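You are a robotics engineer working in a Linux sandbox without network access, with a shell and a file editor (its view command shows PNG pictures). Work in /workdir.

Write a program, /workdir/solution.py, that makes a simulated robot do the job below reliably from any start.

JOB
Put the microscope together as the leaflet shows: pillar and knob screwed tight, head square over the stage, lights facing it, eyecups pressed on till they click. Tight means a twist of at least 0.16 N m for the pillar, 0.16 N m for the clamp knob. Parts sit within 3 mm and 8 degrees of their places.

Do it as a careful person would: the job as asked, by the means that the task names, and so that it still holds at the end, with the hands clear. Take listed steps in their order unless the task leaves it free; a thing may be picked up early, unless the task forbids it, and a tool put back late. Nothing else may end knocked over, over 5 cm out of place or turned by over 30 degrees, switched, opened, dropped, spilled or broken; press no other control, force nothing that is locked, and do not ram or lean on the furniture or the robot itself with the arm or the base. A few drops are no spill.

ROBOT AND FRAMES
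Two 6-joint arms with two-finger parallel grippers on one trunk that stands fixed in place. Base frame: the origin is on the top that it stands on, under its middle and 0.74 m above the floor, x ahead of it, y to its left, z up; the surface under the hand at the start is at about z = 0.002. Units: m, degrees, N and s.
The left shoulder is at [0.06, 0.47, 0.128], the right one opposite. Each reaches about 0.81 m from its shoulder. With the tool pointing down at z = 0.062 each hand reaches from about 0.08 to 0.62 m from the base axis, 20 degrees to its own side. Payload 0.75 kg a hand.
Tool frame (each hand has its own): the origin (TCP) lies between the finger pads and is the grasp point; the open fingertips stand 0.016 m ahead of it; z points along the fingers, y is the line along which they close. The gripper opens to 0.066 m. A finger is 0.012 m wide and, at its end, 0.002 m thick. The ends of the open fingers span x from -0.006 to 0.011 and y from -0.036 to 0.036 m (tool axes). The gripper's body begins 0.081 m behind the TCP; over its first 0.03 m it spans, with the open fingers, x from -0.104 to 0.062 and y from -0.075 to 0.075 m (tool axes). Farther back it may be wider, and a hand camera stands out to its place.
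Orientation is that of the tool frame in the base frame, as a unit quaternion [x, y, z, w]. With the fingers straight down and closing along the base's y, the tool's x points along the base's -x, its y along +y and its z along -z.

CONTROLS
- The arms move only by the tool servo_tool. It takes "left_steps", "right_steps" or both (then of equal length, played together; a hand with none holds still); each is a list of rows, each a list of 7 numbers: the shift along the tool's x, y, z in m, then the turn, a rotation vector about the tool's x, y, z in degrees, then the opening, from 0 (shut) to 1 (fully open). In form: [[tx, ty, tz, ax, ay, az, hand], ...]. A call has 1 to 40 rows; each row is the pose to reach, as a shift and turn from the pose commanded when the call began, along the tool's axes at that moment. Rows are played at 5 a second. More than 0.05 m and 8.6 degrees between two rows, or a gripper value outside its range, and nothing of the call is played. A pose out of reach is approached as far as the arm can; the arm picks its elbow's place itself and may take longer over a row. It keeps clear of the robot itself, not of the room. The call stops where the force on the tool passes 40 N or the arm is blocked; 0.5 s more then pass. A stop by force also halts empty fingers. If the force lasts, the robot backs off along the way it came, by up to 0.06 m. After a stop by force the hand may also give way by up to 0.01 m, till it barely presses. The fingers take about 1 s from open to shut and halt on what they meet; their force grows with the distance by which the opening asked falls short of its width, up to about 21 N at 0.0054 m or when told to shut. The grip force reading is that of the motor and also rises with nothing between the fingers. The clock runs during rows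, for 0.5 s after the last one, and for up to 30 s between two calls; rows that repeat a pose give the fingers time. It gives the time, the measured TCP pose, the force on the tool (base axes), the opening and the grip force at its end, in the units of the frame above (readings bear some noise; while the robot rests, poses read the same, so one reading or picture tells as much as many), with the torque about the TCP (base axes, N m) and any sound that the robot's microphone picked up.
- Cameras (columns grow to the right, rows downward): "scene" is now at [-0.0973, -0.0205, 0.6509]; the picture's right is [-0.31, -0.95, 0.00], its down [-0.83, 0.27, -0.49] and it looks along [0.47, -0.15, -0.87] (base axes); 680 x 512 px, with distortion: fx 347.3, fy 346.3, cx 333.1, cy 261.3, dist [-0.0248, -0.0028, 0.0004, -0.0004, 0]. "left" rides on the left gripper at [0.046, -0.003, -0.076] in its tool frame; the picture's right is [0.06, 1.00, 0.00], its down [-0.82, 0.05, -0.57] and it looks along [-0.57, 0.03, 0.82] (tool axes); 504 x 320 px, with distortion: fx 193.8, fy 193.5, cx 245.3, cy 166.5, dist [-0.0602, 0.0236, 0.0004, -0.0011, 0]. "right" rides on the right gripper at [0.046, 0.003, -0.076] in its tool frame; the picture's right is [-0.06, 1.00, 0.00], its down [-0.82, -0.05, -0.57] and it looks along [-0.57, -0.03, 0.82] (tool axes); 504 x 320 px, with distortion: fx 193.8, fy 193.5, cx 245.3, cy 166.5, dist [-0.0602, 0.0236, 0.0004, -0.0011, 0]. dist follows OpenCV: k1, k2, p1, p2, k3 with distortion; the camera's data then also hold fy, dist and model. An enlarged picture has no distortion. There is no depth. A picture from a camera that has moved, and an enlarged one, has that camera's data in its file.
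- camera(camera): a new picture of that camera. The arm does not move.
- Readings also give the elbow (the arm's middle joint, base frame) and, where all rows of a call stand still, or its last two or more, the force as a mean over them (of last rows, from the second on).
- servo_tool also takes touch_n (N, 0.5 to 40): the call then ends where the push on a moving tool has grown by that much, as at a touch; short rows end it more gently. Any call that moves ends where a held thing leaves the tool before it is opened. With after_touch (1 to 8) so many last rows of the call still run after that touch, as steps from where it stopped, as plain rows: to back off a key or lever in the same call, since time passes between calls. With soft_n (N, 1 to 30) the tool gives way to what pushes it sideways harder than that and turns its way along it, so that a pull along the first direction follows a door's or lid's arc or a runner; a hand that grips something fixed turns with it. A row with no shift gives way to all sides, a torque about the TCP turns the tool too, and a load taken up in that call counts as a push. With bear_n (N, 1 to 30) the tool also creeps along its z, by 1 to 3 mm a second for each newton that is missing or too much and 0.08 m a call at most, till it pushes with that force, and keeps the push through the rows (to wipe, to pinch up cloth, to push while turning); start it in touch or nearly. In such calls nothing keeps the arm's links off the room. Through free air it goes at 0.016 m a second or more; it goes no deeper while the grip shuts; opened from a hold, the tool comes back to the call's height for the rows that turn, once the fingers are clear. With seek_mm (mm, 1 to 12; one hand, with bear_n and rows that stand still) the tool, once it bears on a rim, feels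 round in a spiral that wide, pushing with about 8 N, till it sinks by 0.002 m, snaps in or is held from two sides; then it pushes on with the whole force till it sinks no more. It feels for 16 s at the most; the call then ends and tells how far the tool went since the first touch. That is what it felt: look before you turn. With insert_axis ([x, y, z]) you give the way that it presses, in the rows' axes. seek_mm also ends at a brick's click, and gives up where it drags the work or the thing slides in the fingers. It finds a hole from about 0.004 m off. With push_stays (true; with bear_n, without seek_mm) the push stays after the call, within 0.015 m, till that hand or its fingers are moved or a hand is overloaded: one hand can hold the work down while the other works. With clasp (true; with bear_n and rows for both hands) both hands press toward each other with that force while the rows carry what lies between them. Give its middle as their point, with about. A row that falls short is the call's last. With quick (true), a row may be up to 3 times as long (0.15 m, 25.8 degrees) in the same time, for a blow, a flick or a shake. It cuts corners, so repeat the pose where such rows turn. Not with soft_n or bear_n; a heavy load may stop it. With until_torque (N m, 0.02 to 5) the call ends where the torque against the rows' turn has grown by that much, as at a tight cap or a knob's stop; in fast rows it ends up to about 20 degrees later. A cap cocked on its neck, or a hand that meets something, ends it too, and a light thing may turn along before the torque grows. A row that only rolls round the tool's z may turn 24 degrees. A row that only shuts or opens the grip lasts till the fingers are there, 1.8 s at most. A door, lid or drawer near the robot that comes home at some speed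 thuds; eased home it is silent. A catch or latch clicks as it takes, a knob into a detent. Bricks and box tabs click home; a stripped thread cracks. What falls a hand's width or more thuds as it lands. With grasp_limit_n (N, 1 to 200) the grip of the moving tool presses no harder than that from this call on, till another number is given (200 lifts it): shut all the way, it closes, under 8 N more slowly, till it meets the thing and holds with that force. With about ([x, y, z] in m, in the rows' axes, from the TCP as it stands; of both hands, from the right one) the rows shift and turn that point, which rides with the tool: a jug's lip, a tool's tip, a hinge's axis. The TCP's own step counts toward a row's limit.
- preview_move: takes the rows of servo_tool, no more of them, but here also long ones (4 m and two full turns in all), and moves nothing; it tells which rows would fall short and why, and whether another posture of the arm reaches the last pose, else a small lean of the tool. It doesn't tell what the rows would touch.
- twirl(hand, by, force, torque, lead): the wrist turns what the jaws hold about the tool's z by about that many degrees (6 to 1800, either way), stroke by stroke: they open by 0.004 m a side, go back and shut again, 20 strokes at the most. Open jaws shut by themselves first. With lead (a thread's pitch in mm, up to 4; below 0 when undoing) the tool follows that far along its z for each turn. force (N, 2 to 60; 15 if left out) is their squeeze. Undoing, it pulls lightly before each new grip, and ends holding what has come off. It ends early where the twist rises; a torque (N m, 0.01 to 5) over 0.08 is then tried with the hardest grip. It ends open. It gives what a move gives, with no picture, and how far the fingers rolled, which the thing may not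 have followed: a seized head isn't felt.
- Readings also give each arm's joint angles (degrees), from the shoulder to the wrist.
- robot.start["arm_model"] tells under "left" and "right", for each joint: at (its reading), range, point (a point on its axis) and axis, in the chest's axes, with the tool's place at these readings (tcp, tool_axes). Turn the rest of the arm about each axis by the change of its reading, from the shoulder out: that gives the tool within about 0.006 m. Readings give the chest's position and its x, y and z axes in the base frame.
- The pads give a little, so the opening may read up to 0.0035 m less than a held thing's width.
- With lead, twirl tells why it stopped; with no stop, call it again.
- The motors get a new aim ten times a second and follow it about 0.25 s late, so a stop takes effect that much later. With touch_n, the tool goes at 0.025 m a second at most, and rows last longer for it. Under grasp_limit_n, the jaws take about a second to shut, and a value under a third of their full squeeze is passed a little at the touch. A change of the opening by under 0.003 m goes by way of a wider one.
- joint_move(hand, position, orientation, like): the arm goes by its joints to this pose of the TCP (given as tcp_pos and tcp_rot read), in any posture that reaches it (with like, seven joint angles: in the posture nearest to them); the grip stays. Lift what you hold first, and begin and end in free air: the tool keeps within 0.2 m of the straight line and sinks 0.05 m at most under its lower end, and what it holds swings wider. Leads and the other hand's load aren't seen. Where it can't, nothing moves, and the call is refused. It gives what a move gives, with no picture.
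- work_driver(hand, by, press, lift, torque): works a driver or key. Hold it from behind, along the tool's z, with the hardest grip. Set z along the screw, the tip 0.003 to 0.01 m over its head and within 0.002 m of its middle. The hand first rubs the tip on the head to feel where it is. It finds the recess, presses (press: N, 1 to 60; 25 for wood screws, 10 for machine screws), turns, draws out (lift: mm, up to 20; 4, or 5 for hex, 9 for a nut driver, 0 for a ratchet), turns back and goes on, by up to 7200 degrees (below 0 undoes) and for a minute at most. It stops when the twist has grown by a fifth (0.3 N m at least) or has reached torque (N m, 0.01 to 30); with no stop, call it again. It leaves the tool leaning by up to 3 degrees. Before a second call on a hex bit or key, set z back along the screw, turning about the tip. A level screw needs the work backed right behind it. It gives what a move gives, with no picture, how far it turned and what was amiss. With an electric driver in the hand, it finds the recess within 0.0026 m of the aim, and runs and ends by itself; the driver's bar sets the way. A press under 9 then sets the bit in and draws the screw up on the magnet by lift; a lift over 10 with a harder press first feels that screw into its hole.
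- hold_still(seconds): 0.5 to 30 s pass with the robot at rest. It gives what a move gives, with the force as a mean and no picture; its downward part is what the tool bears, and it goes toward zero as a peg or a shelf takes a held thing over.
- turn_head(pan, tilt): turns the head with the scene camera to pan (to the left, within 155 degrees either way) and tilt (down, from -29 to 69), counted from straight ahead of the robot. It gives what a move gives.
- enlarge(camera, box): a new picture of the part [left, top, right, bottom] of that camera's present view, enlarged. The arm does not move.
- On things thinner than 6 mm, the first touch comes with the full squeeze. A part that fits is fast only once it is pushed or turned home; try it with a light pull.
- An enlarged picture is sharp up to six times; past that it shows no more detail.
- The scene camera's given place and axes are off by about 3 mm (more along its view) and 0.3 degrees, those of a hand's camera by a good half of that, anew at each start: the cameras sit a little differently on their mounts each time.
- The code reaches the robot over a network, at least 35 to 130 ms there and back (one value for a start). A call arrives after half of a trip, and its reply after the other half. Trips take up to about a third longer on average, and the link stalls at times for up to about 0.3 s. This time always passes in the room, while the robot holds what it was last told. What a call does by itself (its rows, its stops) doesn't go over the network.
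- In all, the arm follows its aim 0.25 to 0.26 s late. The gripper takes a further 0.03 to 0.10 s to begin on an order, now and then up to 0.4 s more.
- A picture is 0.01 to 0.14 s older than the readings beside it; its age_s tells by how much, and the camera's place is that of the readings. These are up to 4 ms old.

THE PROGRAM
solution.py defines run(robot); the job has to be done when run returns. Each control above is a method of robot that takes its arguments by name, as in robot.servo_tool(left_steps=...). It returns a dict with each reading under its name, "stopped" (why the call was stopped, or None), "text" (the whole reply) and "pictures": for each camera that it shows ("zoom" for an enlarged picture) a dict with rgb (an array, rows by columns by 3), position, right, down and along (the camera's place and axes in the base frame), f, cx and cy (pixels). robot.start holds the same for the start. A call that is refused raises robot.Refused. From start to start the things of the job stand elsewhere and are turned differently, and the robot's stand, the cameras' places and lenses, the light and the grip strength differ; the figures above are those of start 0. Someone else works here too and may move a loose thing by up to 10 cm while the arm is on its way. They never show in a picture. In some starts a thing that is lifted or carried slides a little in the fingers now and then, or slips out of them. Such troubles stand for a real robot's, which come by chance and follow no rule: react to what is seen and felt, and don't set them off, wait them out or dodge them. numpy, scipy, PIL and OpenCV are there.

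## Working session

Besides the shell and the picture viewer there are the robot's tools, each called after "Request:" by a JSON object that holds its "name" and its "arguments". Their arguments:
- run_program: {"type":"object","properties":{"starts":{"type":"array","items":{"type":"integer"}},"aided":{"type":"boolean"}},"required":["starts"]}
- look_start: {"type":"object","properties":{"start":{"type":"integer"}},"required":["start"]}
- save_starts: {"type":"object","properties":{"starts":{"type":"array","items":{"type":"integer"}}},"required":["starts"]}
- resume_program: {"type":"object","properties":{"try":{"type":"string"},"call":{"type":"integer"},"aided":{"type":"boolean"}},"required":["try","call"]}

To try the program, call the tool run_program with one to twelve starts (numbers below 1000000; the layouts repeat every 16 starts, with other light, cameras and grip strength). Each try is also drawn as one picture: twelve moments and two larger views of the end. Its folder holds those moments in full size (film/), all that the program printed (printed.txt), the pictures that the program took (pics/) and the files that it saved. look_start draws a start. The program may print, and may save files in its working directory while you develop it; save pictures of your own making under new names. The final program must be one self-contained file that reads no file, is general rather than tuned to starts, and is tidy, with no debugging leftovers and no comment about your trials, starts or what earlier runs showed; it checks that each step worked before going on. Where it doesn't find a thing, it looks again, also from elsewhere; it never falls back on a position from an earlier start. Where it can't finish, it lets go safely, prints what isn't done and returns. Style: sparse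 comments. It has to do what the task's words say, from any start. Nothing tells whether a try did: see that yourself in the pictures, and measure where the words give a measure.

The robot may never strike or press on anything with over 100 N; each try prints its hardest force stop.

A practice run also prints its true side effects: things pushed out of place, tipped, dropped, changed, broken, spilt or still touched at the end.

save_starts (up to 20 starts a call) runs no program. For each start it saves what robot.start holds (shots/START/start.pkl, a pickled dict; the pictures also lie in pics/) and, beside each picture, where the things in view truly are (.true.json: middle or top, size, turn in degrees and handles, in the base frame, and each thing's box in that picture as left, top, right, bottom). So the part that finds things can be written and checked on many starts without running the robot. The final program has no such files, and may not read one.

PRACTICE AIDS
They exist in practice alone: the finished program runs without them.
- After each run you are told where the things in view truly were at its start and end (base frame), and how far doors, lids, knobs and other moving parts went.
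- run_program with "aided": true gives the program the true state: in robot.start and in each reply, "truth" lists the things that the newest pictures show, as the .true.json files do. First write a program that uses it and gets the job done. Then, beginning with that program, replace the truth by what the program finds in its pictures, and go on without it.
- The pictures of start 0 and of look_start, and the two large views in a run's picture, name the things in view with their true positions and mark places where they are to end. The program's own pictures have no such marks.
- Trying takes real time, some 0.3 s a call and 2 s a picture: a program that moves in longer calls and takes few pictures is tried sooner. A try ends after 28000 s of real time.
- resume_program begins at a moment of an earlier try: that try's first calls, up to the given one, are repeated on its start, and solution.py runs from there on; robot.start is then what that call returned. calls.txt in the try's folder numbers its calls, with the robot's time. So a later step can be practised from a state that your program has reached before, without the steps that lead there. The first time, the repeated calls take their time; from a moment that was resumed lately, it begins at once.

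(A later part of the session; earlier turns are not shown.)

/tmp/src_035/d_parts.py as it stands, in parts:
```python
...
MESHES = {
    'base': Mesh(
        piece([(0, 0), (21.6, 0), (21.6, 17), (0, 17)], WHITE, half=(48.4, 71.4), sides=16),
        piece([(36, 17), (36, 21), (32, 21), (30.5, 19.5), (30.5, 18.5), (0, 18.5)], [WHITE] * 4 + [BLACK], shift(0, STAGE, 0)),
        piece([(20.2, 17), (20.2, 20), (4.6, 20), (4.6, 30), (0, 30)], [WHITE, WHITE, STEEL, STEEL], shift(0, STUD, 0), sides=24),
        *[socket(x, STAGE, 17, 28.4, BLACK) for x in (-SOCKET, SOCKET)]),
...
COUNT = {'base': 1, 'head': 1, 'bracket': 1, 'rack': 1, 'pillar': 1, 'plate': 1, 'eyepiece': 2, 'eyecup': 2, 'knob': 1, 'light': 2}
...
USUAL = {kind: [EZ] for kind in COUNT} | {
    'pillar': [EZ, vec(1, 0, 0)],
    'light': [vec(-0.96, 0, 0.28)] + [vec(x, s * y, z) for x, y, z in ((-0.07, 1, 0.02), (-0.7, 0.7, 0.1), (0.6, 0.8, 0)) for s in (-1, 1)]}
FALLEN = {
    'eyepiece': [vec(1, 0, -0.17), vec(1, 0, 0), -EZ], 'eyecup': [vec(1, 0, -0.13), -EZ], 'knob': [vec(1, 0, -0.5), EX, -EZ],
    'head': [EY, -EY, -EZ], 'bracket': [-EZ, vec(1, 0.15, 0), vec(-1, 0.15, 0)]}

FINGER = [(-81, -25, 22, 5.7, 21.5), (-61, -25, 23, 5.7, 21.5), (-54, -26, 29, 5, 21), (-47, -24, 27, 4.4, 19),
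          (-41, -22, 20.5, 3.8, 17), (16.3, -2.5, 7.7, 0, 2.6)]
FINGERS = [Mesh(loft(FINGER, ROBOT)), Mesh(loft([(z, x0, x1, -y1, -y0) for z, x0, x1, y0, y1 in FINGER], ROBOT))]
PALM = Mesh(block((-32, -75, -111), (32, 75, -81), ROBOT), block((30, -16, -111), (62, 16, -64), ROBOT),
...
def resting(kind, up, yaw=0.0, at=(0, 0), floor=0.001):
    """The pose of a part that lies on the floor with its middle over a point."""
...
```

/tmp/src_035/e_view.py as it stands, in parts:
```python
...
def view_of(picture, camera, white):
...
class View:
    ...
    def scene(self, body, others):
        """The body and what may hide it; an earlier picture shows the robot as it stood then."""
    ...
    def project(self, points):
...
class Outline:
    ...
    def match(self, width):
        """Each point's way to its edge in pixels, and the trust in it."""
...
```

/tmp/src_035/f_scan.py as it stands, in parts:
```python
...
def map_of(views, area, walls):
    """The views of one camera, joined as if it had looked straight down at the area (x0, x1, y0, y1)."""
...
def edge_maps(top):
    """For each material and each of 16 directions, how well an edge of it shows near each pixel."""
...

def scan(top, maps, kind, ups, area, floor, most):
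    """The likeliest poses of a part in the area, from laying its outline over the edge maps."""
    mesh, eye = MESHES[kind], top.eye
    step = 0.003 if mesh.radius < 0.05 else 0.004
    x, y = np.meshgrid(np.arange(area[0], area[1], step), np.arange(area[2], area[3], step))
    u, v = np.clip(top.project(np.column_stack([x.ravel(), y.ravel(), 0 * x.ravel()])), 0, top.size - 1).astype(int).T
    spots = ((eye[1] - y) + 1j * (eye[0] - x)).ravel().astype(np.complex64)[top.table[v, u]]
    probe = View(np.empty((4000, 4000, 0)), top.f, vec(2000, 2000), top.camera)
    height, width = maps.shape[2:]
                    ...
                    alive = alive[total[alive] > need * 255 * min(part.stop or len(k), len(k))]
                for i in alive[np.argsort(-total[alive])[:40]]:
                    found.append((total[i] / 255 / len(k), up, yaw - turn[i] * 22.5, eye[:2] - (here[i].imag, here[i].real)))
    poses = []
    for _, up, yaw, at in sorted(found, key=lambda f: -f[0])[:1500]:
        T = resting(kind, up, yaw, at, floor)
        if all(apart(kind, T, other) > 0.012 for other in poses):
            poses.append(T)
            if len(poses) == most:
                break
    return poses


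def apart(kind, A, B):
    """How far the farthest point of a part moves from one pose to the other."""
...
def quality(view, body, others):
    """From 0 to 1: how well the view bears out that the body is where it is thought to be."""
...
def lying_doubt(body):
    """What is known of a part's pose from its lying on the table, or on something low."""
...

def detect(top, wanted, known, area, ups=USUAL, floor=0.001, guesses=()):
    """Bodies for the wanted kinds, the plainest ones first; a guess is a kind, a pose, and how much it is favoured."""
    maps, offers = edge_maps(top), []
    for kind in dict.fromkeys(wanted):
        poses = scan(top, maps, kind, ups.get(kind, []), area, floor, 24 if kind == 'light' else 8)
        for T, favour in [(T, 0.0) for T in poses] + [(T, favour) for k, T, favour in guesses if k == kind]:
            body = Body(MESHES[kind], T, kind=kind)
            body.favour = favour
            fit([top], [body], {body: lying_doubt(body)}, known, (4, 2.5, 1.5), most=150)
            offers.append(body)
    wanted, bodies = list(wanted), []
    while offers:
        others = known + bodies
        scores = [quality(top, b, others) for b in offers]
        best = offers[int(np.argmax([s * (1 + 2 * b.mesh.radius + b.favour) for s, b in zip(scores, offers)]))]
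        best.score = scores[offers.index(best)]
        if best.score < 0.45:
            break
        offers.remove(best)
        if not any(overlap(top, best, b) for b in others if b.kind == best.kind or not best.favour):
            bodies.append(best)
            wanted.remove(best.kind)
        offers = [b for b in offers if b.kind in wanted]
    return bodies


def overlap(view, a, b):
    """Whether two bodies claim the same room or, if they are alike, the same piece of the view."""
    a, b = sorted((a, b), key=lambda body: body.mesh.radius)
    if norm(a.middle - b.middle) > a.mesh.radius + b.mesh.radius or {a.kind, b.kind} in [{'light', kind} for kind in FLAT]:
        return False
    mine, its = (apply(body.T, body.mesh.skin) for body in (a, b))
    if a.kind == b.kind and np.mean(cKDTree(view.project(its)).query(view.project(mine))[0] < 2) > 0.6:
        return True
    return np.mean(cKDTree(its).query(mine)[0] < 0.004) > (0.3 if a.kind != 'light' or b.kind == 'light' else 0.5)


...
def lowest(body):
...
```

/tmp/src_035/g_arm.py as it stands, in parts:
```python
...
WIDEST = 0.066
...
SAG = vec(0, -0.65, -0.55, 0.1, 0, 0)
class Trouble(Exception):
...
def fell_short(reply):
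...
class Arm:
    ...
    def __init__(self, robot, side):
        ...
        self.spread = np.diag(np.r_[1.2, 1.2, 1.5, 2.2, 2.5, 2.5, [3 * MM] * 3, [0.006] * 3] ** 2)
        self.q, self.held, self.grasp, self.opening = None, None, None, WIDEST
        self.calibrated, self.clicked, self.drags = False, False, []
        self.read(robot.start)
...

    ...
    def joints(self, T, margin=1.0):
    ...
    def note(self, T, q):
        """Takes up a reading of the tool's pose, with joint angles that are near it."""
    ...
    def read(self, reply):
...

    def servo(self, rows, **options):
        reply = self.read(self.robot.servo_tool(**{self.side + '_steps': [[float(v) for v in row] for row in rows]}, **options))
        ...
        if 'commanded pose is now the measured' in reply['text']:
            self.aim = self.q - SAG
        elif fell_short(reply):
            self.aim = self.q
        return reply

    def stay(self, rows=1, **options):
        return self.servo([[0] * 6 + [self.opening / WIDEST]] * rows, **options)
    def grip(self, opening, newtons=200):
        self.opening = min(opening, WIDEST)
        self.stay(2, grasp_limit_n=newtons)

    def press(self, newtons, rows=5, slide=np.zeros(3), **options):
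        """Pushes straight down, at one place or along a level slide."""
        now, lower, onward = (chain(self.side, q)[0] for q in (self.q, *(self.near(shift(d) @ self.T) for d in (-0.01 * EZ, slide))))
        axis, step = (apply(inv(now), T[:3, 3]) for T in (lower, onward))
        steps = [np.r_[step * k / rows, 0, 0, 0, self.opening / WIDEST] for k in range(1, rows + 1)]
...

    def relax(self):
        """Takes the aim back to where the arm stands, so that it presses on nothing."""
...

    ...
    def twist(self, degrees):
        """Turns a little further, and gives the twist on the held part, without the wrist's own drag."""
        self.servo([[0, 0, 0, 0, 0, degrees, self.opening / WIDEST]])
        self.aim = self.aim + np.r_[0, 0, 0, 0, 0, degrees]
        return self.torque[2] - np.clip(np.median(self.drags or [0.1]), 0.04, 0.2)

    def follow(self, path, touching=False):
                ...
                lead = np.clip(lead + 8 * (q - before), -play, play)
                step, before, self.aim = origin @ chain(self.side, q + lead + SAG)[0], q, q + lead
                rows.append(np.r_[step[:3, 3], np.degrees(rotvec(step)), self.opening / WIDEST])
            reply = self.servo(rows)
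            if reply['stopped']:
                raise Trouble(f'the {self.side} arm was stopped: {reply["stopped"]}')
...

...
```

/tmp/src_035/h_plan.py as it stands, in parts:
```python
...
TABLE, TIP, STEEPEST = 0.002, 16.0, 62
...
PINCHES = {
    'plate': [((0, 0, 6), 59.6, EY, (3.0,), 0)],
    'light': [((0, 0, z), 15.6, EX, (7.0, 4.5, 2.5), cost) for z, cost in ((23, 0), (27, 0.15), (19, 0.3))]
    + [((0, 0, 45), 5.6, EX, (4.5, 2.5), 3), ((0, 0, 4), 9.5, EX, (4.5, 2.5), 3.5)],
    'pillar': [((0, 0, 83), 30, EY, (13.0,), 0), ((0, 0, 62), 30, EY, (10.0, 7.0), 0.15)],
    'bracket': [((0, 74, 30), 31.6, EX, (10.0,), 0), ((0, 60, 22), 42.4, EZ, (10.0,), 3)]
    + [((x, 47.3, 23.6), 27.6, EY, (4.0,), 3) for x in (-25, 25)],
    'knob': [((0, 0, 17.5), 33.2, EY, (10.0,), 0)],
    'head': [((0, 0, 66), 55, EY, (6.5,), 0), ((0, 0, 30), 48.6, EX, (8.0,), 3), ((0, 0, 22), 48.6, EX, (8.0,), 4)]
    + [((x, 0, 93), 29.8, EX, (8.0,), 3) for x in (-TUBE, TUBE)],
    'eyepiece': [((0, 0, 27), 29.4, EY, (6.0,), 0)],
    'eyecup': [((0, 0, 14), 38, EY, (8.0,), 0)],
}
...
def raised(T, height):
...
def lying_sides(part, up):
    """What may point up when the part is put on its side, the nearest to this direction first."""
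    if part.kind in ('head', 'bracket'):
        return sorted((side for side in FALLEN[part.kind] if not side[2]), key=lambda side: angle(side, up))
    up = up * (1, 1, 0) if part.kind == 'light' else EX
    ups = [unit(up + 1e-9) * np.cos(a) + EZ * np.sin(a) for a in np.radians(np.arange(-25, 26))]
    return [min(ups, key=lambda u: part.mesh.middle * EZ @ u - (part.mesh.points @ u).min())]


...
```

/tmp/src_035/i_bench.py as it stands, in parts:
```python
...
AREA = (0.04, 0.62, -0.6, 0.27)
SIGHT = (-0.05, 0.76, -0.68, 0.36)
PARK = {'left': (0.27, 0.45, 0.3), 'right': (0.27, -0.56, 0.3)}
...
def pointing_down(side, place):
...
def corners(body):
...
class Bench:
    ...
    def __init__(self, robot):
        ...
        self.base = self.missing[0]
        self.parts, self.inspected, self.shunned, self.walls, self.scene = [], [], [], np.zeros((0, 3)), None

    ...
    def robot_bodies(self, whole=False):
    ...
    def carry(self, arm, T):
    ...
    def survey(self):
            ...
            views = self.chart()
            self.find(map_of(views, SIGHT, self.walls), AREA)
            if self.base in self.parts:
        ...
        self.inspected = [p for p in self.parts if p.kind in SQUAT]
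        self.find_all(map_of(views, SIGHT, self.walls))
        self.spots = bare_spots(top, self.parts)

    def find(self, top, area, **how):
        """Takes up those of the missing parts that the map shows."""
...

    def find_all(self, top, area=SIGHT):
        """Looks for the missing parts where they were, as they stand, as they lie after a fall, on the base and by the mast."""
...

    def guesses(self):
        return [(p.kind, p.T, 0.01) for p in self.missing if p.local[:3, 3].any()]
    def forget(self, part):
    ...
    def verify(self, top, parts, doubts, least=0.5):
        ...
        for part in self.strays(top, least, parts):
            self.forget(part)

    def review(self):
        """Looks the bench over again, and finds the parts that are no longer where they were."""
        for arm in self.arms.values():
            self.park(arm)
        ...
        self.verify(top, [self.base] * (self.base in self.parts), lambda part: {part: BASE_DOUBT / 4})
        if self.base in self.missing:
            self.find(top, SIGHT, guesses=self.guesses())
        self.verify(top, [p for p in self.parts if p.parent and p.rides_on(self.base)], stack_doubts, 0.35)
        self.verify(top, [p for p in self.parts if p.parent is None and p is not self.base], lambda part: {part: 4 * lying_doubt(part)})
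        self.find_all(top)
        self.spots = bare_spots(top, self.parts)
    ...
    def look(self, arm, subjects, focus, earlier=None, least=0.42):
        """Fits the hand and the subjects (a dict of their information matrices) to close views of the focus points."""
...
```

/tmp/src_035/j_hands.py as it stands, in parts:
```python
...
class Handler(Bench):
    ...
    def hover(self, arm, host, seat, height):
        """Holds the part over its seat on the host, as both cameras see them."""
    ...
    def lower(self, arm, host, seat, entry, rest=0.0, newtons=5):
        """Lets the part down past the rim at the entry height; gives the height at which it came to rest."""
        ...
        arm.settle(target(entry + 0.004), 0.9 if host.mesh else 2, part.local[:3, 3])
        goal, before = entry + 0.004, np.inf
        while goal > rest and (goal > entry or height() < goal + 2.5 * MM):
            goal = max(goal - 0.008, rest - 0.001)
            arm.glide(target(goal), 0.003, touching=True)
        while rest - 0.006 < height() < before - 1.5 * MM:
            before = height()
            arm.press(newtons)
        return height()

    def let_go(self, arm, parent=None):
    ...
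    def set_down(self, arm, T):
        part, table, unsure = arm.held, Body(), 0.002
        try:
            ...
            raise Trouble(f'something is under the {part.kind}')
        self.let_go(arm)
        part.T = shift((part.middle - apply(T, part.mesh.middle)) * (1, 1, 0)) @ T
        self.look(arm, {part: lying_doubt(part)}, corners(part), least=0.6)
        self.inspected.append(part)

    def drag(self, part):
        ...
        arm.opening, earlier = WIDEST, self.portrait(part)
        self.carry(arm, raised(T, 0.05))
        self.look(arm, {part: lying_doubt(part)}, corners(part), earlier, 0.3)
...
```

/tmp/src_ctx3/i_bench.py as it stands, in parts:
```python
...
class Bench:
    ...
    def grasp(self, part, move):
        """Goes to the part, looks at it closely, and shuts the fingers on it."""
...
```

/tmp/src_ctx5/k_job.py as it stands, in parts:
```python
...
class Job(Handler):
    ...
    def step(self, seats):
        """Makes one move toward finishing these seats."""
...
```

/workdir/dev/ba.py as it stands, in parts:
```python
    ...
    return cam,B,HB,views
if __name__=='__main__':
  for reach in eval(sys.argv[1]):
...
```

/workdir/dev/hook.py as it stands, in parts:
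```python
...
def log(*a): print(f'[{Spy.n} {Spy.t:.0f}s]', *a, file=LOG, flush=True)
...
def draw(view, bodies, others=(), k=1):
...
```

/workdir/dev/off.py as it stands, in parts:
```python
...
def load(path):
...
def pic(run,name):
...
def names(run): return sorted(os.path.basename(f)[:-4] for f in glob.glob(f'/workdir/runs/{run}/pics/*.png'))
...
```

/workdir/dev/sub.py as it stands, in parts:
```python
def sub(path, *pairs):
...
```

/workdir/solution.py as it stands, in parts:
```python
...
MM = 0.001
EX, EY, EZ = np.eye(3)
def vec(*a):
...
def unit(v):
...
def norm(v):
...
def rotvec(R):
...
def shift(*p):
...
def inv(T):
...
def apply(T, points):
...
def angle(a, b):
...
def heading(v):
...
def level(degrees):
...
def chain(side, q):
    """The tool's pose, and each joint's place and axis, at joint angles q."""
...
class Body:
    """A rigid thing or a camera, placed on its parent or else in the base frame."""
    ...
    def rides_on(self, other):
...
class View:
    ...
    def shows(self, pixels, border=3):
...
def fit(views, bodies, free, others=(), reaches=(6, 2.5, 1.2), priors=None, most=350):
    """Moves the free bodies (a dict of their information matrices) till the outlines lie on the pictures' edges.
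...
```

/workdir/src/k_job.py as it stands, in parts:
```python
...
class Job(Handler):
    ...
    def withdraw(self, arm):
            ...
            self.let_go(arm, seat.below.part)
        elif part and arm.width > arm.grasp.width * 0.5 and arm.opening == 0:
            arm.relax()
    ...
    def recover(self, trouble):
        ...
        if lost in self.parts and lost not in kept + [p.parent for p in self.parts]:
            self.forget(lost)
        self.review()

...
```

```bash
cd /workdir; cat > /tmp/e1.py <<'E'
exec(open('/workdir/dev/sub.py').read())
sub('src/d_parts.py', ("FALLEN = {", "\n\nFINGER ="), """FALLEN = {kind: [] for kind in COUNT} | {
    'eyepiece': [vec(1, 0, 0.17), EX, -EZ], 'eyecup': [vec(1, 0, 0.13), -EZ], 'knob': [vec(0.88, 0, 0.48), EX, -EZ],
    'head': [vec(0.87, 0, 0.49), EX, EY, -EZ], 'bracket': [vec(1, -0.04, 0), vec(-1, -0.04, 0)]}""")
sub('src/f_scan.py',
 "def scan(top, maps, kind, ups, area, floor, most):", "def scan(top, maps, kind, ups, area, floor):",
 "            if len(poses) == most:", "            if len(poses) == (24 if kind == 'light' else 8):",
 ("def detect(", "def overlap("), '''def detect(top, wanted, known, offers, refuted):
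    """Bodies for the wanted kinds, the plainest ones first; an offer is a kind, a pose, and how much it is favoured."""
    wanted, rivals, bodies = list(wanted), [], []
    for kind, T, favour in offers:
        body = Body(MESHES[kind], T, kind=kind)
        fit([top], [body], {body: lying_doubt(body)}, known, (4, 2.5, 1.5), most=150)
        body.favour, body.blame = favour, 0.2 * min(2, sum(b.kind == kind and apart(kind, b.T, body.T) < 0.012 for b in refuted))
        rivals.append(body)
    while rivals:
        others = known + bodies
        scores = {b: quality(top, b, others) - b.blame for b in rivals}
        best = max(rivals, key=lambda b: scores[b] * (1 + 2 * b.mesh.radius + b.favour))
        if scores[best] < 0.45:
            break
        if not any(overlap(top, best, b) for b in others if b.kind == best.kind or best.favour <= 0):
            bodies.append(best)
            wanted.remove(best.kind)
        rivals = [b for b in rivals if b.kind in wanted and b is not best and scores[b] > 0.3]
    return bodies


def grounded(kind, T, base):
    """Whether a part in this pose rests beside the base or on it, and not in it or in the air."""
    x, y, z = np.abs(apply(inv(base.T) @ T, MESHES[kind].skin)).T
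    over = (x < 0.058) & (y < 0.081)
    return z[over].min(initial=1) > 0.011 and (z.min() < 0.011 or over.mean() > 0.2)


''')
sub('src/i_bench.py',
 "self.parts, self.inspected, self.shunned, self.walls, self.scene = [], [], [], np.zeros((0, 3)), None",
 "self.parts, self.inspected, self.shunned, self.refuted = [], [], [], []\n        self.walls, self.scene = np.zeros((0, 3)), None",
 "self.find(map_of(views, SIGHT, self.walls), AREA)", "self.find(map_of(views, SIGHT, self.walls), AREA, mishaps=False)",
 "self.find_all(map_of(views, SIGHT, self.walls))", "self.find(map_of(views, SIGHT, self.walls))",
 "self.find_all(top)", "self.find(top)",
 "        if self.base in self.missing:\n            self.find(top, SIGHT, guesses=self.guesses())\n", "        if self.base in self.missing:\n            self.find(top, mishaps=False)\n",
 ("    def find(self, top, area, **how):", "    def guesses(self):"), '''    def find(self, top, area=SIGHT, mishaps=True):
        """Takes up those of the missing parts that the map shows."""
        wanted = [p.kind for p in self.missing if p.parent is None]
        if not wanted:
            return
        maps, offers = edge_maps(top), [guess for guess in self.guesses() if guess[0] in wanted]
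        for kind in dict.fromkeys(wanted):
            offers += [(kind, T, -0.05 * (k > 0)) for k, poses in enumerate(self.lies(top, maps, kind, area, mishaps)) for T in poses
                       if self.base in self.missing or grounded(kind, T, self.base)]
        for body in detect(top, wanted, self.parts + self.robot_bodies(), offers, self.refuted):
            part = next(p for p in self.missing if p.kind == body.kind and p.parent is None)
            part.T = resting('base', EZ, heading(body.T[:3, 0]), body.middle, TABLE) if part is self.base else body.T
            self.parts += [p for p in self.missing if p.rides_on(part)]
            self.missing = [p for p in self.missing if p not in self.parts]

    def lies(self, top, maps, kind, area, mishaps):
        """Lists of likely poses: as the part usually rests, and after a mishap as it may have fallen, on the base or by the mast."""
        yield scan(top, maps, kind, USUAL[kind], area, 0.001)
        if mishaps and kind in PINCHES:
            x, y, _ = self.base.middle
            for up in FALLEN[kind]:
                yield scan(top, maps, kind, [up], area, 0.001)
            yield scan(top, maps, kind, USUAL[kind] + FALLEN[kind], (x - 0.1, x + 0.1, y - 0.1, y + 0.1), 0.021)
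            yield [resting(kind, EZ, 0, level(a) * d * MM) for a in range(-130, 131, 10) for d in (34, 42, 50, 58) if kind == 'plate']

''')
sub('src/g_arm.py',
 "        self.q, self.held, self.grasp, self.opening = None, None, None, WIDEST\n", "        self.q, self.held, self.grasp, self.opening, self.pinch = None, None, None, WIDEST, WIDEST\n",
 "    def servo(self, rows, **options):", "    def servo(self, rows, aim=None, **options):",
 "        elif fell_short(reply):\n            self.aim = self.q\n        return reply", "        elif fell_short(reply):\n            self.aim = self.q\n        elif aim is not None:\n            self.aim = aim\n        return reply",
 "        self.stay(2, grasp_limit_n=newtons)\n", '''        self.stay(2, grasp_limit_n=newtons)
        self.pinch = self.width

    def slipped(self):
        return self.held is not None and self.opening == 0 and abs(self.width - self.pinch) > 3 * MM
''',
 "    def relax(self):", '''    def touch_down(self, newtons):
        before = np.inf
        while self.T[2, 3] < before - 1.5 * MM:
            before = self.T[2, 3]
            self.press(newtons)

    def relax(self):''',
 "        self.aim = self.q\n        self.servo([np.r_[step[:3, 3], np.degrees(rotvec(step)), self.opening / WIDEST] * np.r_[[s] * 6, 1] for s in (0.5, 1)])",
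 "        self.servo([np.r_[s * step[:3, 3], s * np.degrees(rotvec(step)), self.opening / WIDEST] for s in (0.5, 1)], self.q)",
 "        self.servo([[0, 0, 0, 0, 0, degrees, self.opening / WIDEST]])\n        self.aim = self.aim + np.r_[0, 0, 0, 0, 0, degrees]\n",
 "        self.servo([[0, 0, 0, 0, 0, degrees, self.opening / WIDEST]], self.aim + np.r_[0, 0, 0, 0, 0, degrees])\n",
 "step, before, self.aim = origin @ chain(self.side, q + lead + SAG)[0], q, q + lead", "step, before = origin @ chain(self.side, q + lead + SAG)[0], q",
 "            reply = self.servo(rows)\n", "            reply = self.servo(rows, before + lead)\n",
 "            if fell_short(reply):\n                if norm(gap", "            if self.slipped():\n                raise Trouble(f'the {self.held.kind} has slipped')\n            if fell_short(reply):\n                if norm(gap")
sub('src/h_plan.py',
 "    'knob': [((0, 0, 17.5), 33.2, EY, (10.0,), 0)],", "    'knob': [((0, 0, 17.5), 33.2, EY, (10.0,), 0), ((0, 0, 17.5), 33.2, EY, (4.0,), 3), ((0, 0, 6), 19.8, EY, (4.5,), 3)],",
 "    'eyepiece': [((0, 0, 27), 29.4, EY, (6.0,), 0)],", "    'eyepiece': [((0, 0, 27), 29.4, EY, (6.0,), 0), ((0, 0, 9), 22.7, EY, (5.0,), 3)],",
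 "    'eyecup': [((0, 0, 14), 38, EY, (8.0,), 0)],", "    'eyecup': [((0, 0, 14), 38, EY, (8.0,), 0), ((0, 0, 5), 34, EY, (5.0,), 3)],",
 ("    if part.kind in ('head', 'bracket'):\n        return sorted(", "    return [min(ups"), """    if part.kind != 'light':
        return sorted([EX, -EX], key=lambda side: angle(side, up))
    ups = [unit(up * (1, 1, 0) + 1e-9) * np.cos(a) + EZ * np.sin(a) for a in np.radians(np.arange(-25, 26))]
""")
sub('src/j_hands.py',
 "        goal, before = entry + 0.004, np.inf\n", "        goal = entry + 0.004\n",
 "        while rest - 0.006 < height() < before - 1.5 * MM:\n            before = height()\n            arm.press(newtons)\n", "        arm.touch_down(newtons)\n",
 ("        part, table, unsure = arm.held, Body(), 0.002", "        self.let_go(arm)\n        part.T = shift((part.middle - apply(T"), """        part, table = arm.held, Body()
        try:
            self.hover(arm, table, T, 0.01)
            if self.lower(arm, table, T, 0.002, newtons=2) > 0.008:
                raise Trouble(f'something is under the {part.kind}')
        except Lost as lost:
            if lost.part is not part:
                raise
            arm.touch_down(2)
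""",
 "        self.look(arm, {part: lying_doubt(part)}, corners(part), least=0.6)\n", "        self.inspected = [p for p in self.inspected if p is not part]\n        self.look(arm, {part: lying_doubt(part)}, corners(part), least=0.6)\n",
 "self.carry(arm, raised(T, 0.05))", "self.carry(arm, raised(T, 0.04))")
sub('src/k_job.py',
 "        elif part and arm.width > arm.grasp.width * 0.5 and arm.opening == 0:", "        elif part and arm.opening == 0 and not arm.slipped():",
 "                self.forget(part)\n            arm.relax()\n", "                self.forget(part)\n                if arm.width > 2 * MM:\n                    arm.touch_down(2)\n            arm.relax()\n",
 "            self.forget(lost)\n        self.review()", "            self.refuted.append(Body(lost.mesh, lost.T, kind=lost.kind))\n            self.forget(lost)\n        self.review()")
E
python /tmp/e1.py && dev/build.sh dev/hook.py && grep -n "find_all\|FALLEN\|\.score" solution.py dev/*.py | cut -c1-160; cat /tmp/t4.py; cat dev/lib.py | head -20
```

```text
solution.py:358:FALLEN = {kind: [] for kind in COUNT} | {
solution.py:787:                 for up in [EZ] + FALLEN[part.kind] for yaw in range(0, 360, 360 if abs(up[2]) == 1 else 45)]
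solution.py:1550:            for up in FALLEN[kind]:
solution.py:1552:            yield scan(top, maps, kind, USUAL[kind] + FALLEN[kind], (x - 0.1, x + 0.1, y - 0.1, y + 0.1), 0.021)
dev/t_scan.py:16:            out.append(f"{k[:4]} {min(d)*1000:.0f}/{c[np.argmin(d)].score:.2f}"+('!!!' if min(d)>0.015 else '') if c else k+' MISSING!!!')
dev/t_scan.py:17:    print(s,f'{time.time()-t0:.0f}s',' '.join(out),'rack',[round(b.score,2) for b in B if b.kind=='rack'],flush=True)
exec(open('/workdir/dev/off.py').read())
def tiles(run,b,n):
    ns=names(run); ks=[i for i,x in enumerate(ns) if x.endswith('scene') and all(y.endswith('zoom') for y in ns[i+1:i+10]) and len(ns[i+1:i+10])==9]
    return [view_of(pic(run,x),b.scene,b.scene.white) for x in ns[ks[n]:ks[n]+10]]
ims=[]
for s in 106,100,103,101:
    run=f'035_start{s}'; b=load(run+'/recover_3[0-9].pkl'); head=[p for p in b.parts if p.kind=='head'][0]; b.arms['right'].held=None; b.forget(head)
    for arm in b.arms.values():
        T=pointing_down(arm.side,PARK[arm.side]); arm.note(T,arm.joints(T))
    views=tiles(run,b,1); top=map_of(views,SIGHT,b.walls); maps=edge_maps(top); res=[]
    others=b.parts+b.robot_bodies()
    ups=[rot(level(a),t)@EZ for t in (0,20,40,60,80,90,120,150,180) for a in ((0,30,60,90) if 0<t<180 else (0,))]
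    for up in ups:
        for T in scan(top,maps,'head',[up],(0.1,0.5,-0.62,-0.2),0.001,2):
            body=Body(MESHES['head'],T,kind='head'); fit([top],[body],{body:doubt((6,6,2),15)},others,(4,2.5,1.5),most=150)
            res.append((quality(top,body,others),body))
    res.sort(key=lambda r:-r[0])
    for q,body in res[:2]: print(s,round(q,2),(body.middle*1000).round(),'up',body.T[2,:3].round(2),'lowest',round(lowest(body)*1000,1))
    u,v=top.project(res[0][1].middle).astype(int); ims.append(cv2.resize(draw(top,[res[0][1]],others,k=1)[max(v-110,0):v+110,max(u-110,0):u+110],(400,400)))
cv2.imwrite('/tmp/a.png',np.hstack(ims)[...,::-1])
import sys, pickle, json, glob, os, time
sys.path.insert(0, '/workdir/dev')
from sheet import sheet
for f in sorted(glob.glob('/workdir/src/*.py')):
    exec(compile(open(f).read(),f,'exec'))
np.set_printoptions(precision=2, suppress=True, linewidth=170)
def draw(view, bodies, others=(), crop=None, k=2, gamma=0.7):
    im = (np.clip(view.rgb * 0.85, 0, 1) ** gamma * 255).astype(np.uint8)
    im = cv2.resize(im, None, fx=k, fy=k, interpolation=cv2.INTER_CUBIC)
    for b in bodies:
        o = Outline(view, b, list(bodies) + list(others), spacing=4, most=1500)
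        o.search(3)
        for p, t, fa in zip(o.at, o.match(1.2)[1], o.faint):
            cv2.circle(im, tuple(np.round(((p + .5) * k - .5) * 16).astype(int)), 14, ((0, 255, 255) if fa else (0, 255, 0)) if t > .25 else ((255, 0, 255) if fa else (255, 0, 0)), -1, cv2.LINE_AA, 4)
    if crop is not None:
        p = view.project(apply(crop.T, crop.mesh.points)) * k
        lo = np.maximum(p.min(0) - 15 * k, 0).astype(int); hi = np.maximum(p.max(0) + 15 * k, lo + 5).astype(int)
        c = im[lo[1]:hi[1], lo[0]:hi[0]]
        im = c if c.size else im
    return im
```

```bash
cd /workdir; ls runs/035_start98/pics | grep png | sed -n 20,50p | tr '\n' ' '; echo; grep -c . runs/035_start98/calls.txt; grep -E "INJECT|RECOVER|review" runs/035_start98/log.txt | cut -c1-130 | head -8; sed -n 30,50p runs/035_start98/calls.txt | tr '\n' ';'; nproc; free -g | head -2
```

```text
026_right.png 027_zoom.png 029_right.png 030_zoom.png 048_scene.png 049_zoom.png 050_zoom.png 051_zoom.png 052_zoom.png 053_zoom.png 054_zoom.png 055_zoom.png 056_zoom.png 057_zoom.png 058_zoom.png 061_scene.png 062_right.png 063_zoom.png 070_scene.png 071_zoom.png 072_zoom.png 073_zoom.png 074_zoom.png 075_zoom.png 076_zoom.png 077_zoom.png 078_zoom.png 079_zoom.png 080_zoom.png 083_scene.png 084_right.png 
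578
[32 51s] INJECT drop head [ 316.2 -326.3  104. ] lowest 52
[34 54s] RECOVER Trouble('injected drop') 
[50 64s] review missing [] cpu 6
[55 77s] RECOVER Lost('the head is not where it was') look:1685 < look:2361 < approach:1786 < run:2479
[70 87s] review missing [] cpu 4
[75 98s] RECOVER Lost('the head is not where it was') look:1685 < look:2361 < approach:1786 < run:2479
[90 107s] review missing [] cpu 4
[96 120s] RECOVER Lost('the head is not where it was') look:1685 < look:2361 < approach:1786 < pick:1797 < fill:2216 < run:2473
30 48.4 s servo_tool;31 50.0 s servo_tool;32 51.3 s servo_tool;33 52.4 s servo_tool;34 54.2 s servo_tool;35 55.2 s hold_still;36 56.2 s servo_tool;37 58.0 s servo_tool;38 60.0 s servo_tool;39 61.0 s hold_still;40 63.8 s servo_tool;41 63.9 s camera;42 64.0 s enlarge;43 64.0 s enlarge;44 64.1 s enlarge;45 64.2 s enlarge;46 64.2 s enlarge;47 64.3 s enlarge;48 64.3 s enlarge;49 64.4 s enlarge;50 64.5 s enlarge;2
               total        used        free      shared  buff/cache   available
Mem:               3           0           3           0           0           3
```

```bash
cd /workdir; cat > dev/t_review.py <<'E'
exec(open('/workdir/dev/off.py').read())
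import re
def charts(run):
    ns=names(run); return [ns[i:i+10] for i,x in enumerate(ns) if x.endswith('scene') and len(ns[i+1:i+10])==9 and all(y.endswith('zoom') for y in ns[i+1:i+10])]
def cases(run):
    k=0; pend=None; out=[]; rec=None
    for l in open(f'/workdir/runs/{run}/log.txt'):
        m=re.match(r'\[(\d+) \d+s\] (\w+)',l)
        if not m: continue
        if m[2]=='INJECT' and 'drop' in l: pend=l.split()[4]
        if m[2]=='RECOVER':
            rec=int(m[1])
            if 'left the tool' in l: pend='real'
        if m[2] in('survey','review'):
            if pend and rec: out.append((pend,rec,k))
            k+=1; pend=rec=None
    return out
if __name__=='__main__':
  ims=[]
  for run in sys.argv[2:]:
    C=charts(run)
    for kind,rec,k in cases(run):
        f=glob.glob(f'/workdir/runs/{run}/recover_{rec}.pkl')
        if not f: continue
        b=load(f'{run}/recover_{rec}.pkl'); b.refuted=[]; target=None
        for arm in b.arms.values():
            if arm.held: target=arm.held; arm.held=None; b.forget(target)
            T=pointing_down(arm.side,PARK[arm.side]); arm.note(T,arm.joints(T))
        views=[view_of(pic(run,x),b.scene,b.scene.white) for x in C[k]]
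        b.chart=lambda: views; t0=time.time(); before=[p.kind for p in b.missing]; old={p:p.T for p in b.parts}; b.review()
        top=map_of(views,SIGHT,b.walls); others=b.parts+b.robot_bodies()
        new=[p for p in b.parts if p not in old or apart(p.kind,p.T,old[p])>0.012]
        print(run,rec,kind,f'{time.time()-t0:.0f}s','missing',[p.kind for p in b.missing],' | '.join(f'{p.kind} q{quality(top,p,others):.2f} {(p.middle*1000).round()} up {p.T[2,:3].round(2)} low {lowest(p)*1000:.0f}' for p in new),flush=True)
        u,v=np.clip(top.project(target.middle),90,top.size-90).astype(int)
        im=cv2.resize(draw(top,new,others,k=2)[2*(v-90):2*(v+90),2*(u-90):2*(u+90)],(260,260),interpolation=cv2.INTER_AREA)
        cv2.putText(im,f'{run[9:]} {rec} {target.kind}'+' MISS'*(target in b.missing),(3,14),0,0.45,(255,255,0),1); ims.append(im)
  while len(ims)%6: ims.append(0*ims[0])
  cv2.imwrite(sys.argv[1],np.vstack([np.hstack(ims[i:i+6]) for i in range(0,len(ims),6)])[...,::-1])
E
(python dev/t_review.py /tmp/a.png 035_start96 035_start98 035_start99 035_start100 > /tmp/o1 2>&1 &) ; timeout 570 python dev/t_review.py /tmp/b.png 035_start101 035_start103 035_start105 035_start106 > /tmp/o2 2>&1; cat /tmp/o1 /tmp/o2 | cut -c5-230
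```

```text
start96 36 head 16s missing [] head q0.90 [ 158. -322.   52.] up [-0.  0.  1.] low 1
start96 117 knob 6s missing [] knob q0.85 [ 482. -401.   16.] up [0.84 0.08 0.53] low 1
start96 266 eyecup 5s missing [] eyecup q0.96 [276.  58.  10.] up [0. 0. 1.] low 1
start96 318 bracket 15s missing [] bracket q0.91 [ 377. -417.   23.] up [-0. -0.  1.] low 1
start96 363 eyepiece 7s missing [] eyepiece q0.93 [ 472. -322.   21.] up [-0.   -0.01 -1.  ] low 1
start96 401 pillar 20s missing [] pillar q0.94 [ 240. -137.   13.] up [ 1.    0.01 -0.03] low -3 | light q0.94 [243. -54.   7.] up [ 0.34  0.93 -0.11] low -3
start96 598 light 16s missing [] light q0.57 [ 307. -120.   26.] up [ 0.18  0.98 -0.11] low 17
start101 34 head 16s missing [] head q0.91 [ 327. -555.   48.] up [0.87 0.   0.5 ] low 1
start101 250 knob 22s missing [] head q0.91 [ 327. -555.   48.] up [ 0.87 -0.    0.5 ] low 1 | knob q0.87 [367.  34.  16.] up [0.87 0.   0.5 ] low 1
start101 446 eyecup 19s missing [] head q0.91 [ 327. -556.   46.] up [0.87 0.   0.49] low -0 | eyecup q0.81 [172.  23.  19.] up [ 0.99 -0.03  0.15] low 1
start101 826 eyepiece 22s missing ['head'] eyepiece q0.93 [ 289. -456.   16.] up [ 1.   -0.01  0.02] low 1
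start101 933 pillar 20s missing ['head'] pillar q0.84 [ 301. -407.   16.] up [ 0.97 -0.25  0.01] low 0
eback (most recent call last):
le "/workdir/dev/t_review.py", line 29, in <module>
views=[view_of(pic(run,x),b.scene,b.scene.white) for x in C[k]]
                                                          ~^^^
xError: list index out of range
```

```bash
cd /workdir; sleep 45; cat /tmp/o1 | tail -n +8 | cut -c5-230; for r in 96 98 99 100 101 103 105 106; do echo -n "$r:$(ls runs/035_start$r/pics | grep -c png) "; done; sed -i 's/        if not f: continue/        if not f or k>=len(C): continue/' dev/t_review.py; timeout 500 python dev/t_review.py /tmp/b.png 035_start103 035_start105 035_start106 > /tmp/o2 2>&1; cat /tmp/o2 | cut -c5-230;  cat /tmp/o1 | tail -n +8 | cut -c5-230
```

```text
start98 34 head 21s missing [] eyepiece q0.93 [ 155. -398.   21.] up [ 0.03  0.   -1.  ] low 1 | head q0.85 [ 309. -413.   38.] up [0.24 0.94 0.25] low 2
start98 196 eyecup 16s missing [] eyecup q0.93 [330. -98.  10.] up [0.01 0.   1.  ] low 1 | head q0.86 [ 308. -412.   41.] up [0.21 0.93 0.29] low 2
start98 247 bracket 23s missing [] head q0.79 [ 329. -380.   27.] up [ 0.04  1.   -0.02] low -2 | bracket q0.50 [ 374. -422.   23.] up [0. 0. 1.] low 1
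96:327 98:329 99:400 100:311 101:581 103:427 105:288 106:334 start103 34 head 16s missing [] head q0.89 [ 381. -328.   45.] up [ 0.87 -0.01  0.49] low -2
start103 192 knob 20s missing [] head q0.89 [ 381. -328.   45.] up [ 0.87 -0.    0.49] low -2 | knob q0.90 [155. 105.  13.] up [-0.  0.  1.] low 1
start103 304 eyecup 19s missing [] eyecup q0.93 [190. -33.  10.] up [ 0.   -0.02  1.  ] low 1 | head q0.88 [ 381. -328.   44.] up [ 0.87 -0.01  0.49] low -2
start103 393 bracket 11s missing [] bracket q0.88 [ 359. -492.   23.] up [-0. -0.  1.] low 1
start103 440 real 5s missing [] eyepiece q0.91 [404.  26.  21.] up [-0.02  0.01  1.  ] low 1
start103 474 eyepiece 5s missing [] eyepiece q0.89 [ 472. -379.   16.] up [ 0.98 -0.01  0.18] low 1
start103 516 real 5s missing [] eyepiece q0.90 [ 453. -385.   16.] up [ 0.97 -0.06  0.22] low 1
start103 593 pillar 4s missing [] pillar q0.88 [ 332. -123.   43.] up [0.99 0.07 0.13] low 19
start103 719 light 13s missing [] light q0.95 [588.  75.   8.] up [-0.09  1.    0.01] low 0
start105 33 head 15s missing [] head q0.89 [ 180. -345.   52.] up [0. 0. 1.] low 1
start105 83 knob 6s missing [] knob q0.93 [347.  34.  13.] up [0.   0.01 1.  ] low 1
start105 195 eyecup 5s missing [] eyecup q0.68 [ 529. -262.   11.] up [ 0.01 -0.05  1.  ] low 0
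start105 242 bracket 12s missing [] bracket q0.95 [ 357. -435.   23.] up [-0. -0.  1.] low 1
start105 287 eyepiece 5s missing [] eyepiece q0.91 [ 258. -456.   21.] up [ 0. -0. -1.] low 1
start105 363 pillar 5s missing [] pillar q0.92 [ 247. -134.   95.] up [0. 0. 1.] low 21
start105 488 light 15s missing [] light q0.90 [ 383. -294.    8.] up [-0.06 -1.    0.01] low 1
start106 33 head 14s missing [] head q0.97 [ 239. -353.   48.] up [0.87 0.01 0.5 ] low 1
start106 244 knob 20s missing [] head q0.97 [ 240. -354.   48.] up [0.87 0.   0.5 ] low 1 | knob q0.83 [ 380. -294.   13.] up [0.   0.01 1.  ] low 1
start106 295 eyecup 16s missing [] head q0.97 [ 239. -353.   48.] up [0.87 0.   0.5 ] low 2 | eyecup q0.92 [252.  10.  10.] up [ 0.  0. -1.] low 1
start106 331 bracket 26s missing [] head q0.97 [ 239. -353.   48.] up [0.87 0.   0.5 ] low 2 | bracket q0.90 [ 322. -504.   23.] up [-0. -0.  1.] low 1
start106 376 eyepiece 17s missing [] head q0.97 [ 240. -354.   48.] up [0.87 0.   0.5 ] low 1 | eyepiece q0.97 [ 480. -288.   14.] up [0.99 0.16 0.03] low -1
start106 452 pillar 16s missing [] head q0.97 [ 240. -354.   48.] up [0.87 0.   0.5 ] low 2 | pillar q0.69 [ 382. -620.   18.] up [1.   0.01 0.02] low 1
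start106 471 real 15s missing [] pillar q0.91 [ 167. -229.   14.] up [ 1.   -0.01 -0.02] low -1 | head q0.94 [ 158. -309.   27.] up [0.   1.   0.01] low -1
start106 555 light 14s missing [] light q0.90 [511. -14.   6.] up [-0.17  0.98 -0.04] low -4
start98 34 head 21s missing [] eyepiece q0.93 [ 155. -398.   21.] up [ 0.03  0.   -1.  ] low 1 | head q0.85 [ 309. -413.   38.] up [0.24 0.94 0.25] low 2
start98 196 eyecup 16s missing [] eyecup q0.93 [330. -98.  10.] up [0.01 0.   1.  ] low 1 | head q0.86 [ 308. -412.   41.] up [0.21 0.93 0.29] low 2
start98 247 bracket 23s missing [] head q0.79 [ 329. -380.   27.] up [ 0.04  1.   -0.02] low -2 | bracket q0.50 [ 374. -422.   23.] up [0. 0. 1.] low 1
start98 340 eyepiece 18s missing [] eyepiece q0.96 [377. -40.  16.] up [0.98 0.04 0.21] low 1 | head q0.78 [ 329. -380.   27.] up [ 0.03  1.   -0.02] low -2
start98 545 light 33s missing [] head q0.92 [ 322. -338.   26.] up [ 0.01  1.   -0.02] low -2 | light q0.93 [175.  16.   9.] up [-0.14 -0.99  0.05] low 1
start99 34 head 19s missing [] eyepiece q0.90 [ 488. -319.   21.] up [ 0.   -0.01  1.  ] low 1 | head q0.87 [ 380. -315.   27.] up [ 0.    1.   -0.02] low -1 | eyepiece q0.91 [ 434. -295.   18.] up [ 0.99 -0.05  0.12] low 3
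start99 234 knob 5s missing [] knob q0.85 [ 393. -365.   16.] up [0.85 0.03 0.52] low 1
start99 311 eyecup 4s missing [] eyecup q0.95 [ 492. -191.   10.] up [-0. -0.  1.] low 1
start99 358 bracket 13s missing ['bracket'] eyepiece q0.79 [ 444. -269.   13.] up [ 0.99 -0.17  0.04] low -2 | eyepiece q0.55 [ 501. -329.   21.] up [-0.   -0.01  1.  ] low 1
start99 507 eyepiece 5s missing [] eyepiece q0.94 [ 324. -571.   16.] up [0.98 0.06 0.2 ] low 1
start99 585 pillar 4s missing [] pillar q0.70 [ 394. -617.   19.] up [ 0.99 -0.14  0.05] low 1
start100 34 head 15s missing [] head q0.97 [ 367. -314.   47.] up [0.87 0.01 0.5 ] low 1
start100 200 knob 22s missing [] head q0.97 [ 366. -314.   48.] up [0.86 0.01 0.5 ] low 1 | knob q0.92 [331.   9.  13.] up [0.   0.01 1.  ] low 1
start100 252 eyecup 17s missing [] head q0.97 [ 368. -315.   46.] up [0.87 0.01 0.5 ] low -1 | eyecup q0.94 [ 363. -114.   10.] up [-0.    0.01  1.  ] low 1
start100 301 bracket 23s missing [] bracket q0.94 [ 281. -366.   23.] up [-0. -0.  1.] low 1 | head q0.97 [ 366. -317.   46.] up [0.87 0.01 0.5 ] low -0
start100 362 eyepiece 19s missing [] head q0.94 [ 324. -280.   39.] up [-0.21  0.94  0.26] low 2 | eyepiece q0.91 [ 460. -391.   13.] up [1.   0.07 0.06] low -1
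start100 401 pillar 5s missing [] pillar q0.71 [756. 279.  16.] up [0.98 0.17 0.  ] low 1
```

```bash
cd /workdir; sleep 20; tail -n 2 /tmp/o1 | cut -c1-200; pgrep -f t_review; ls -la /tmp/a.png /tmp/b.png
```

```text
035_start100 362 eyepiece 19s missing [] head q0.94 [ 324. -280.   39.] up [-0.21  0.94  0.26] low 2 | eyepiece q0.91 [ 460. -391.   13.] up [1.   0.07 0.06] low -1
035_start100 401 pillar 5s missing [] pillar q0.71 [756. 279.  16.] up [0.98 0.17 0.  ] low 1
-rw-r--r-- 1 agent agent 1834506 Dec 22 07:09 /tmp/a.png
-rw-r--r-- 1 agent agent 1801401 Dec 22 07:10 /tmp/b.png
```

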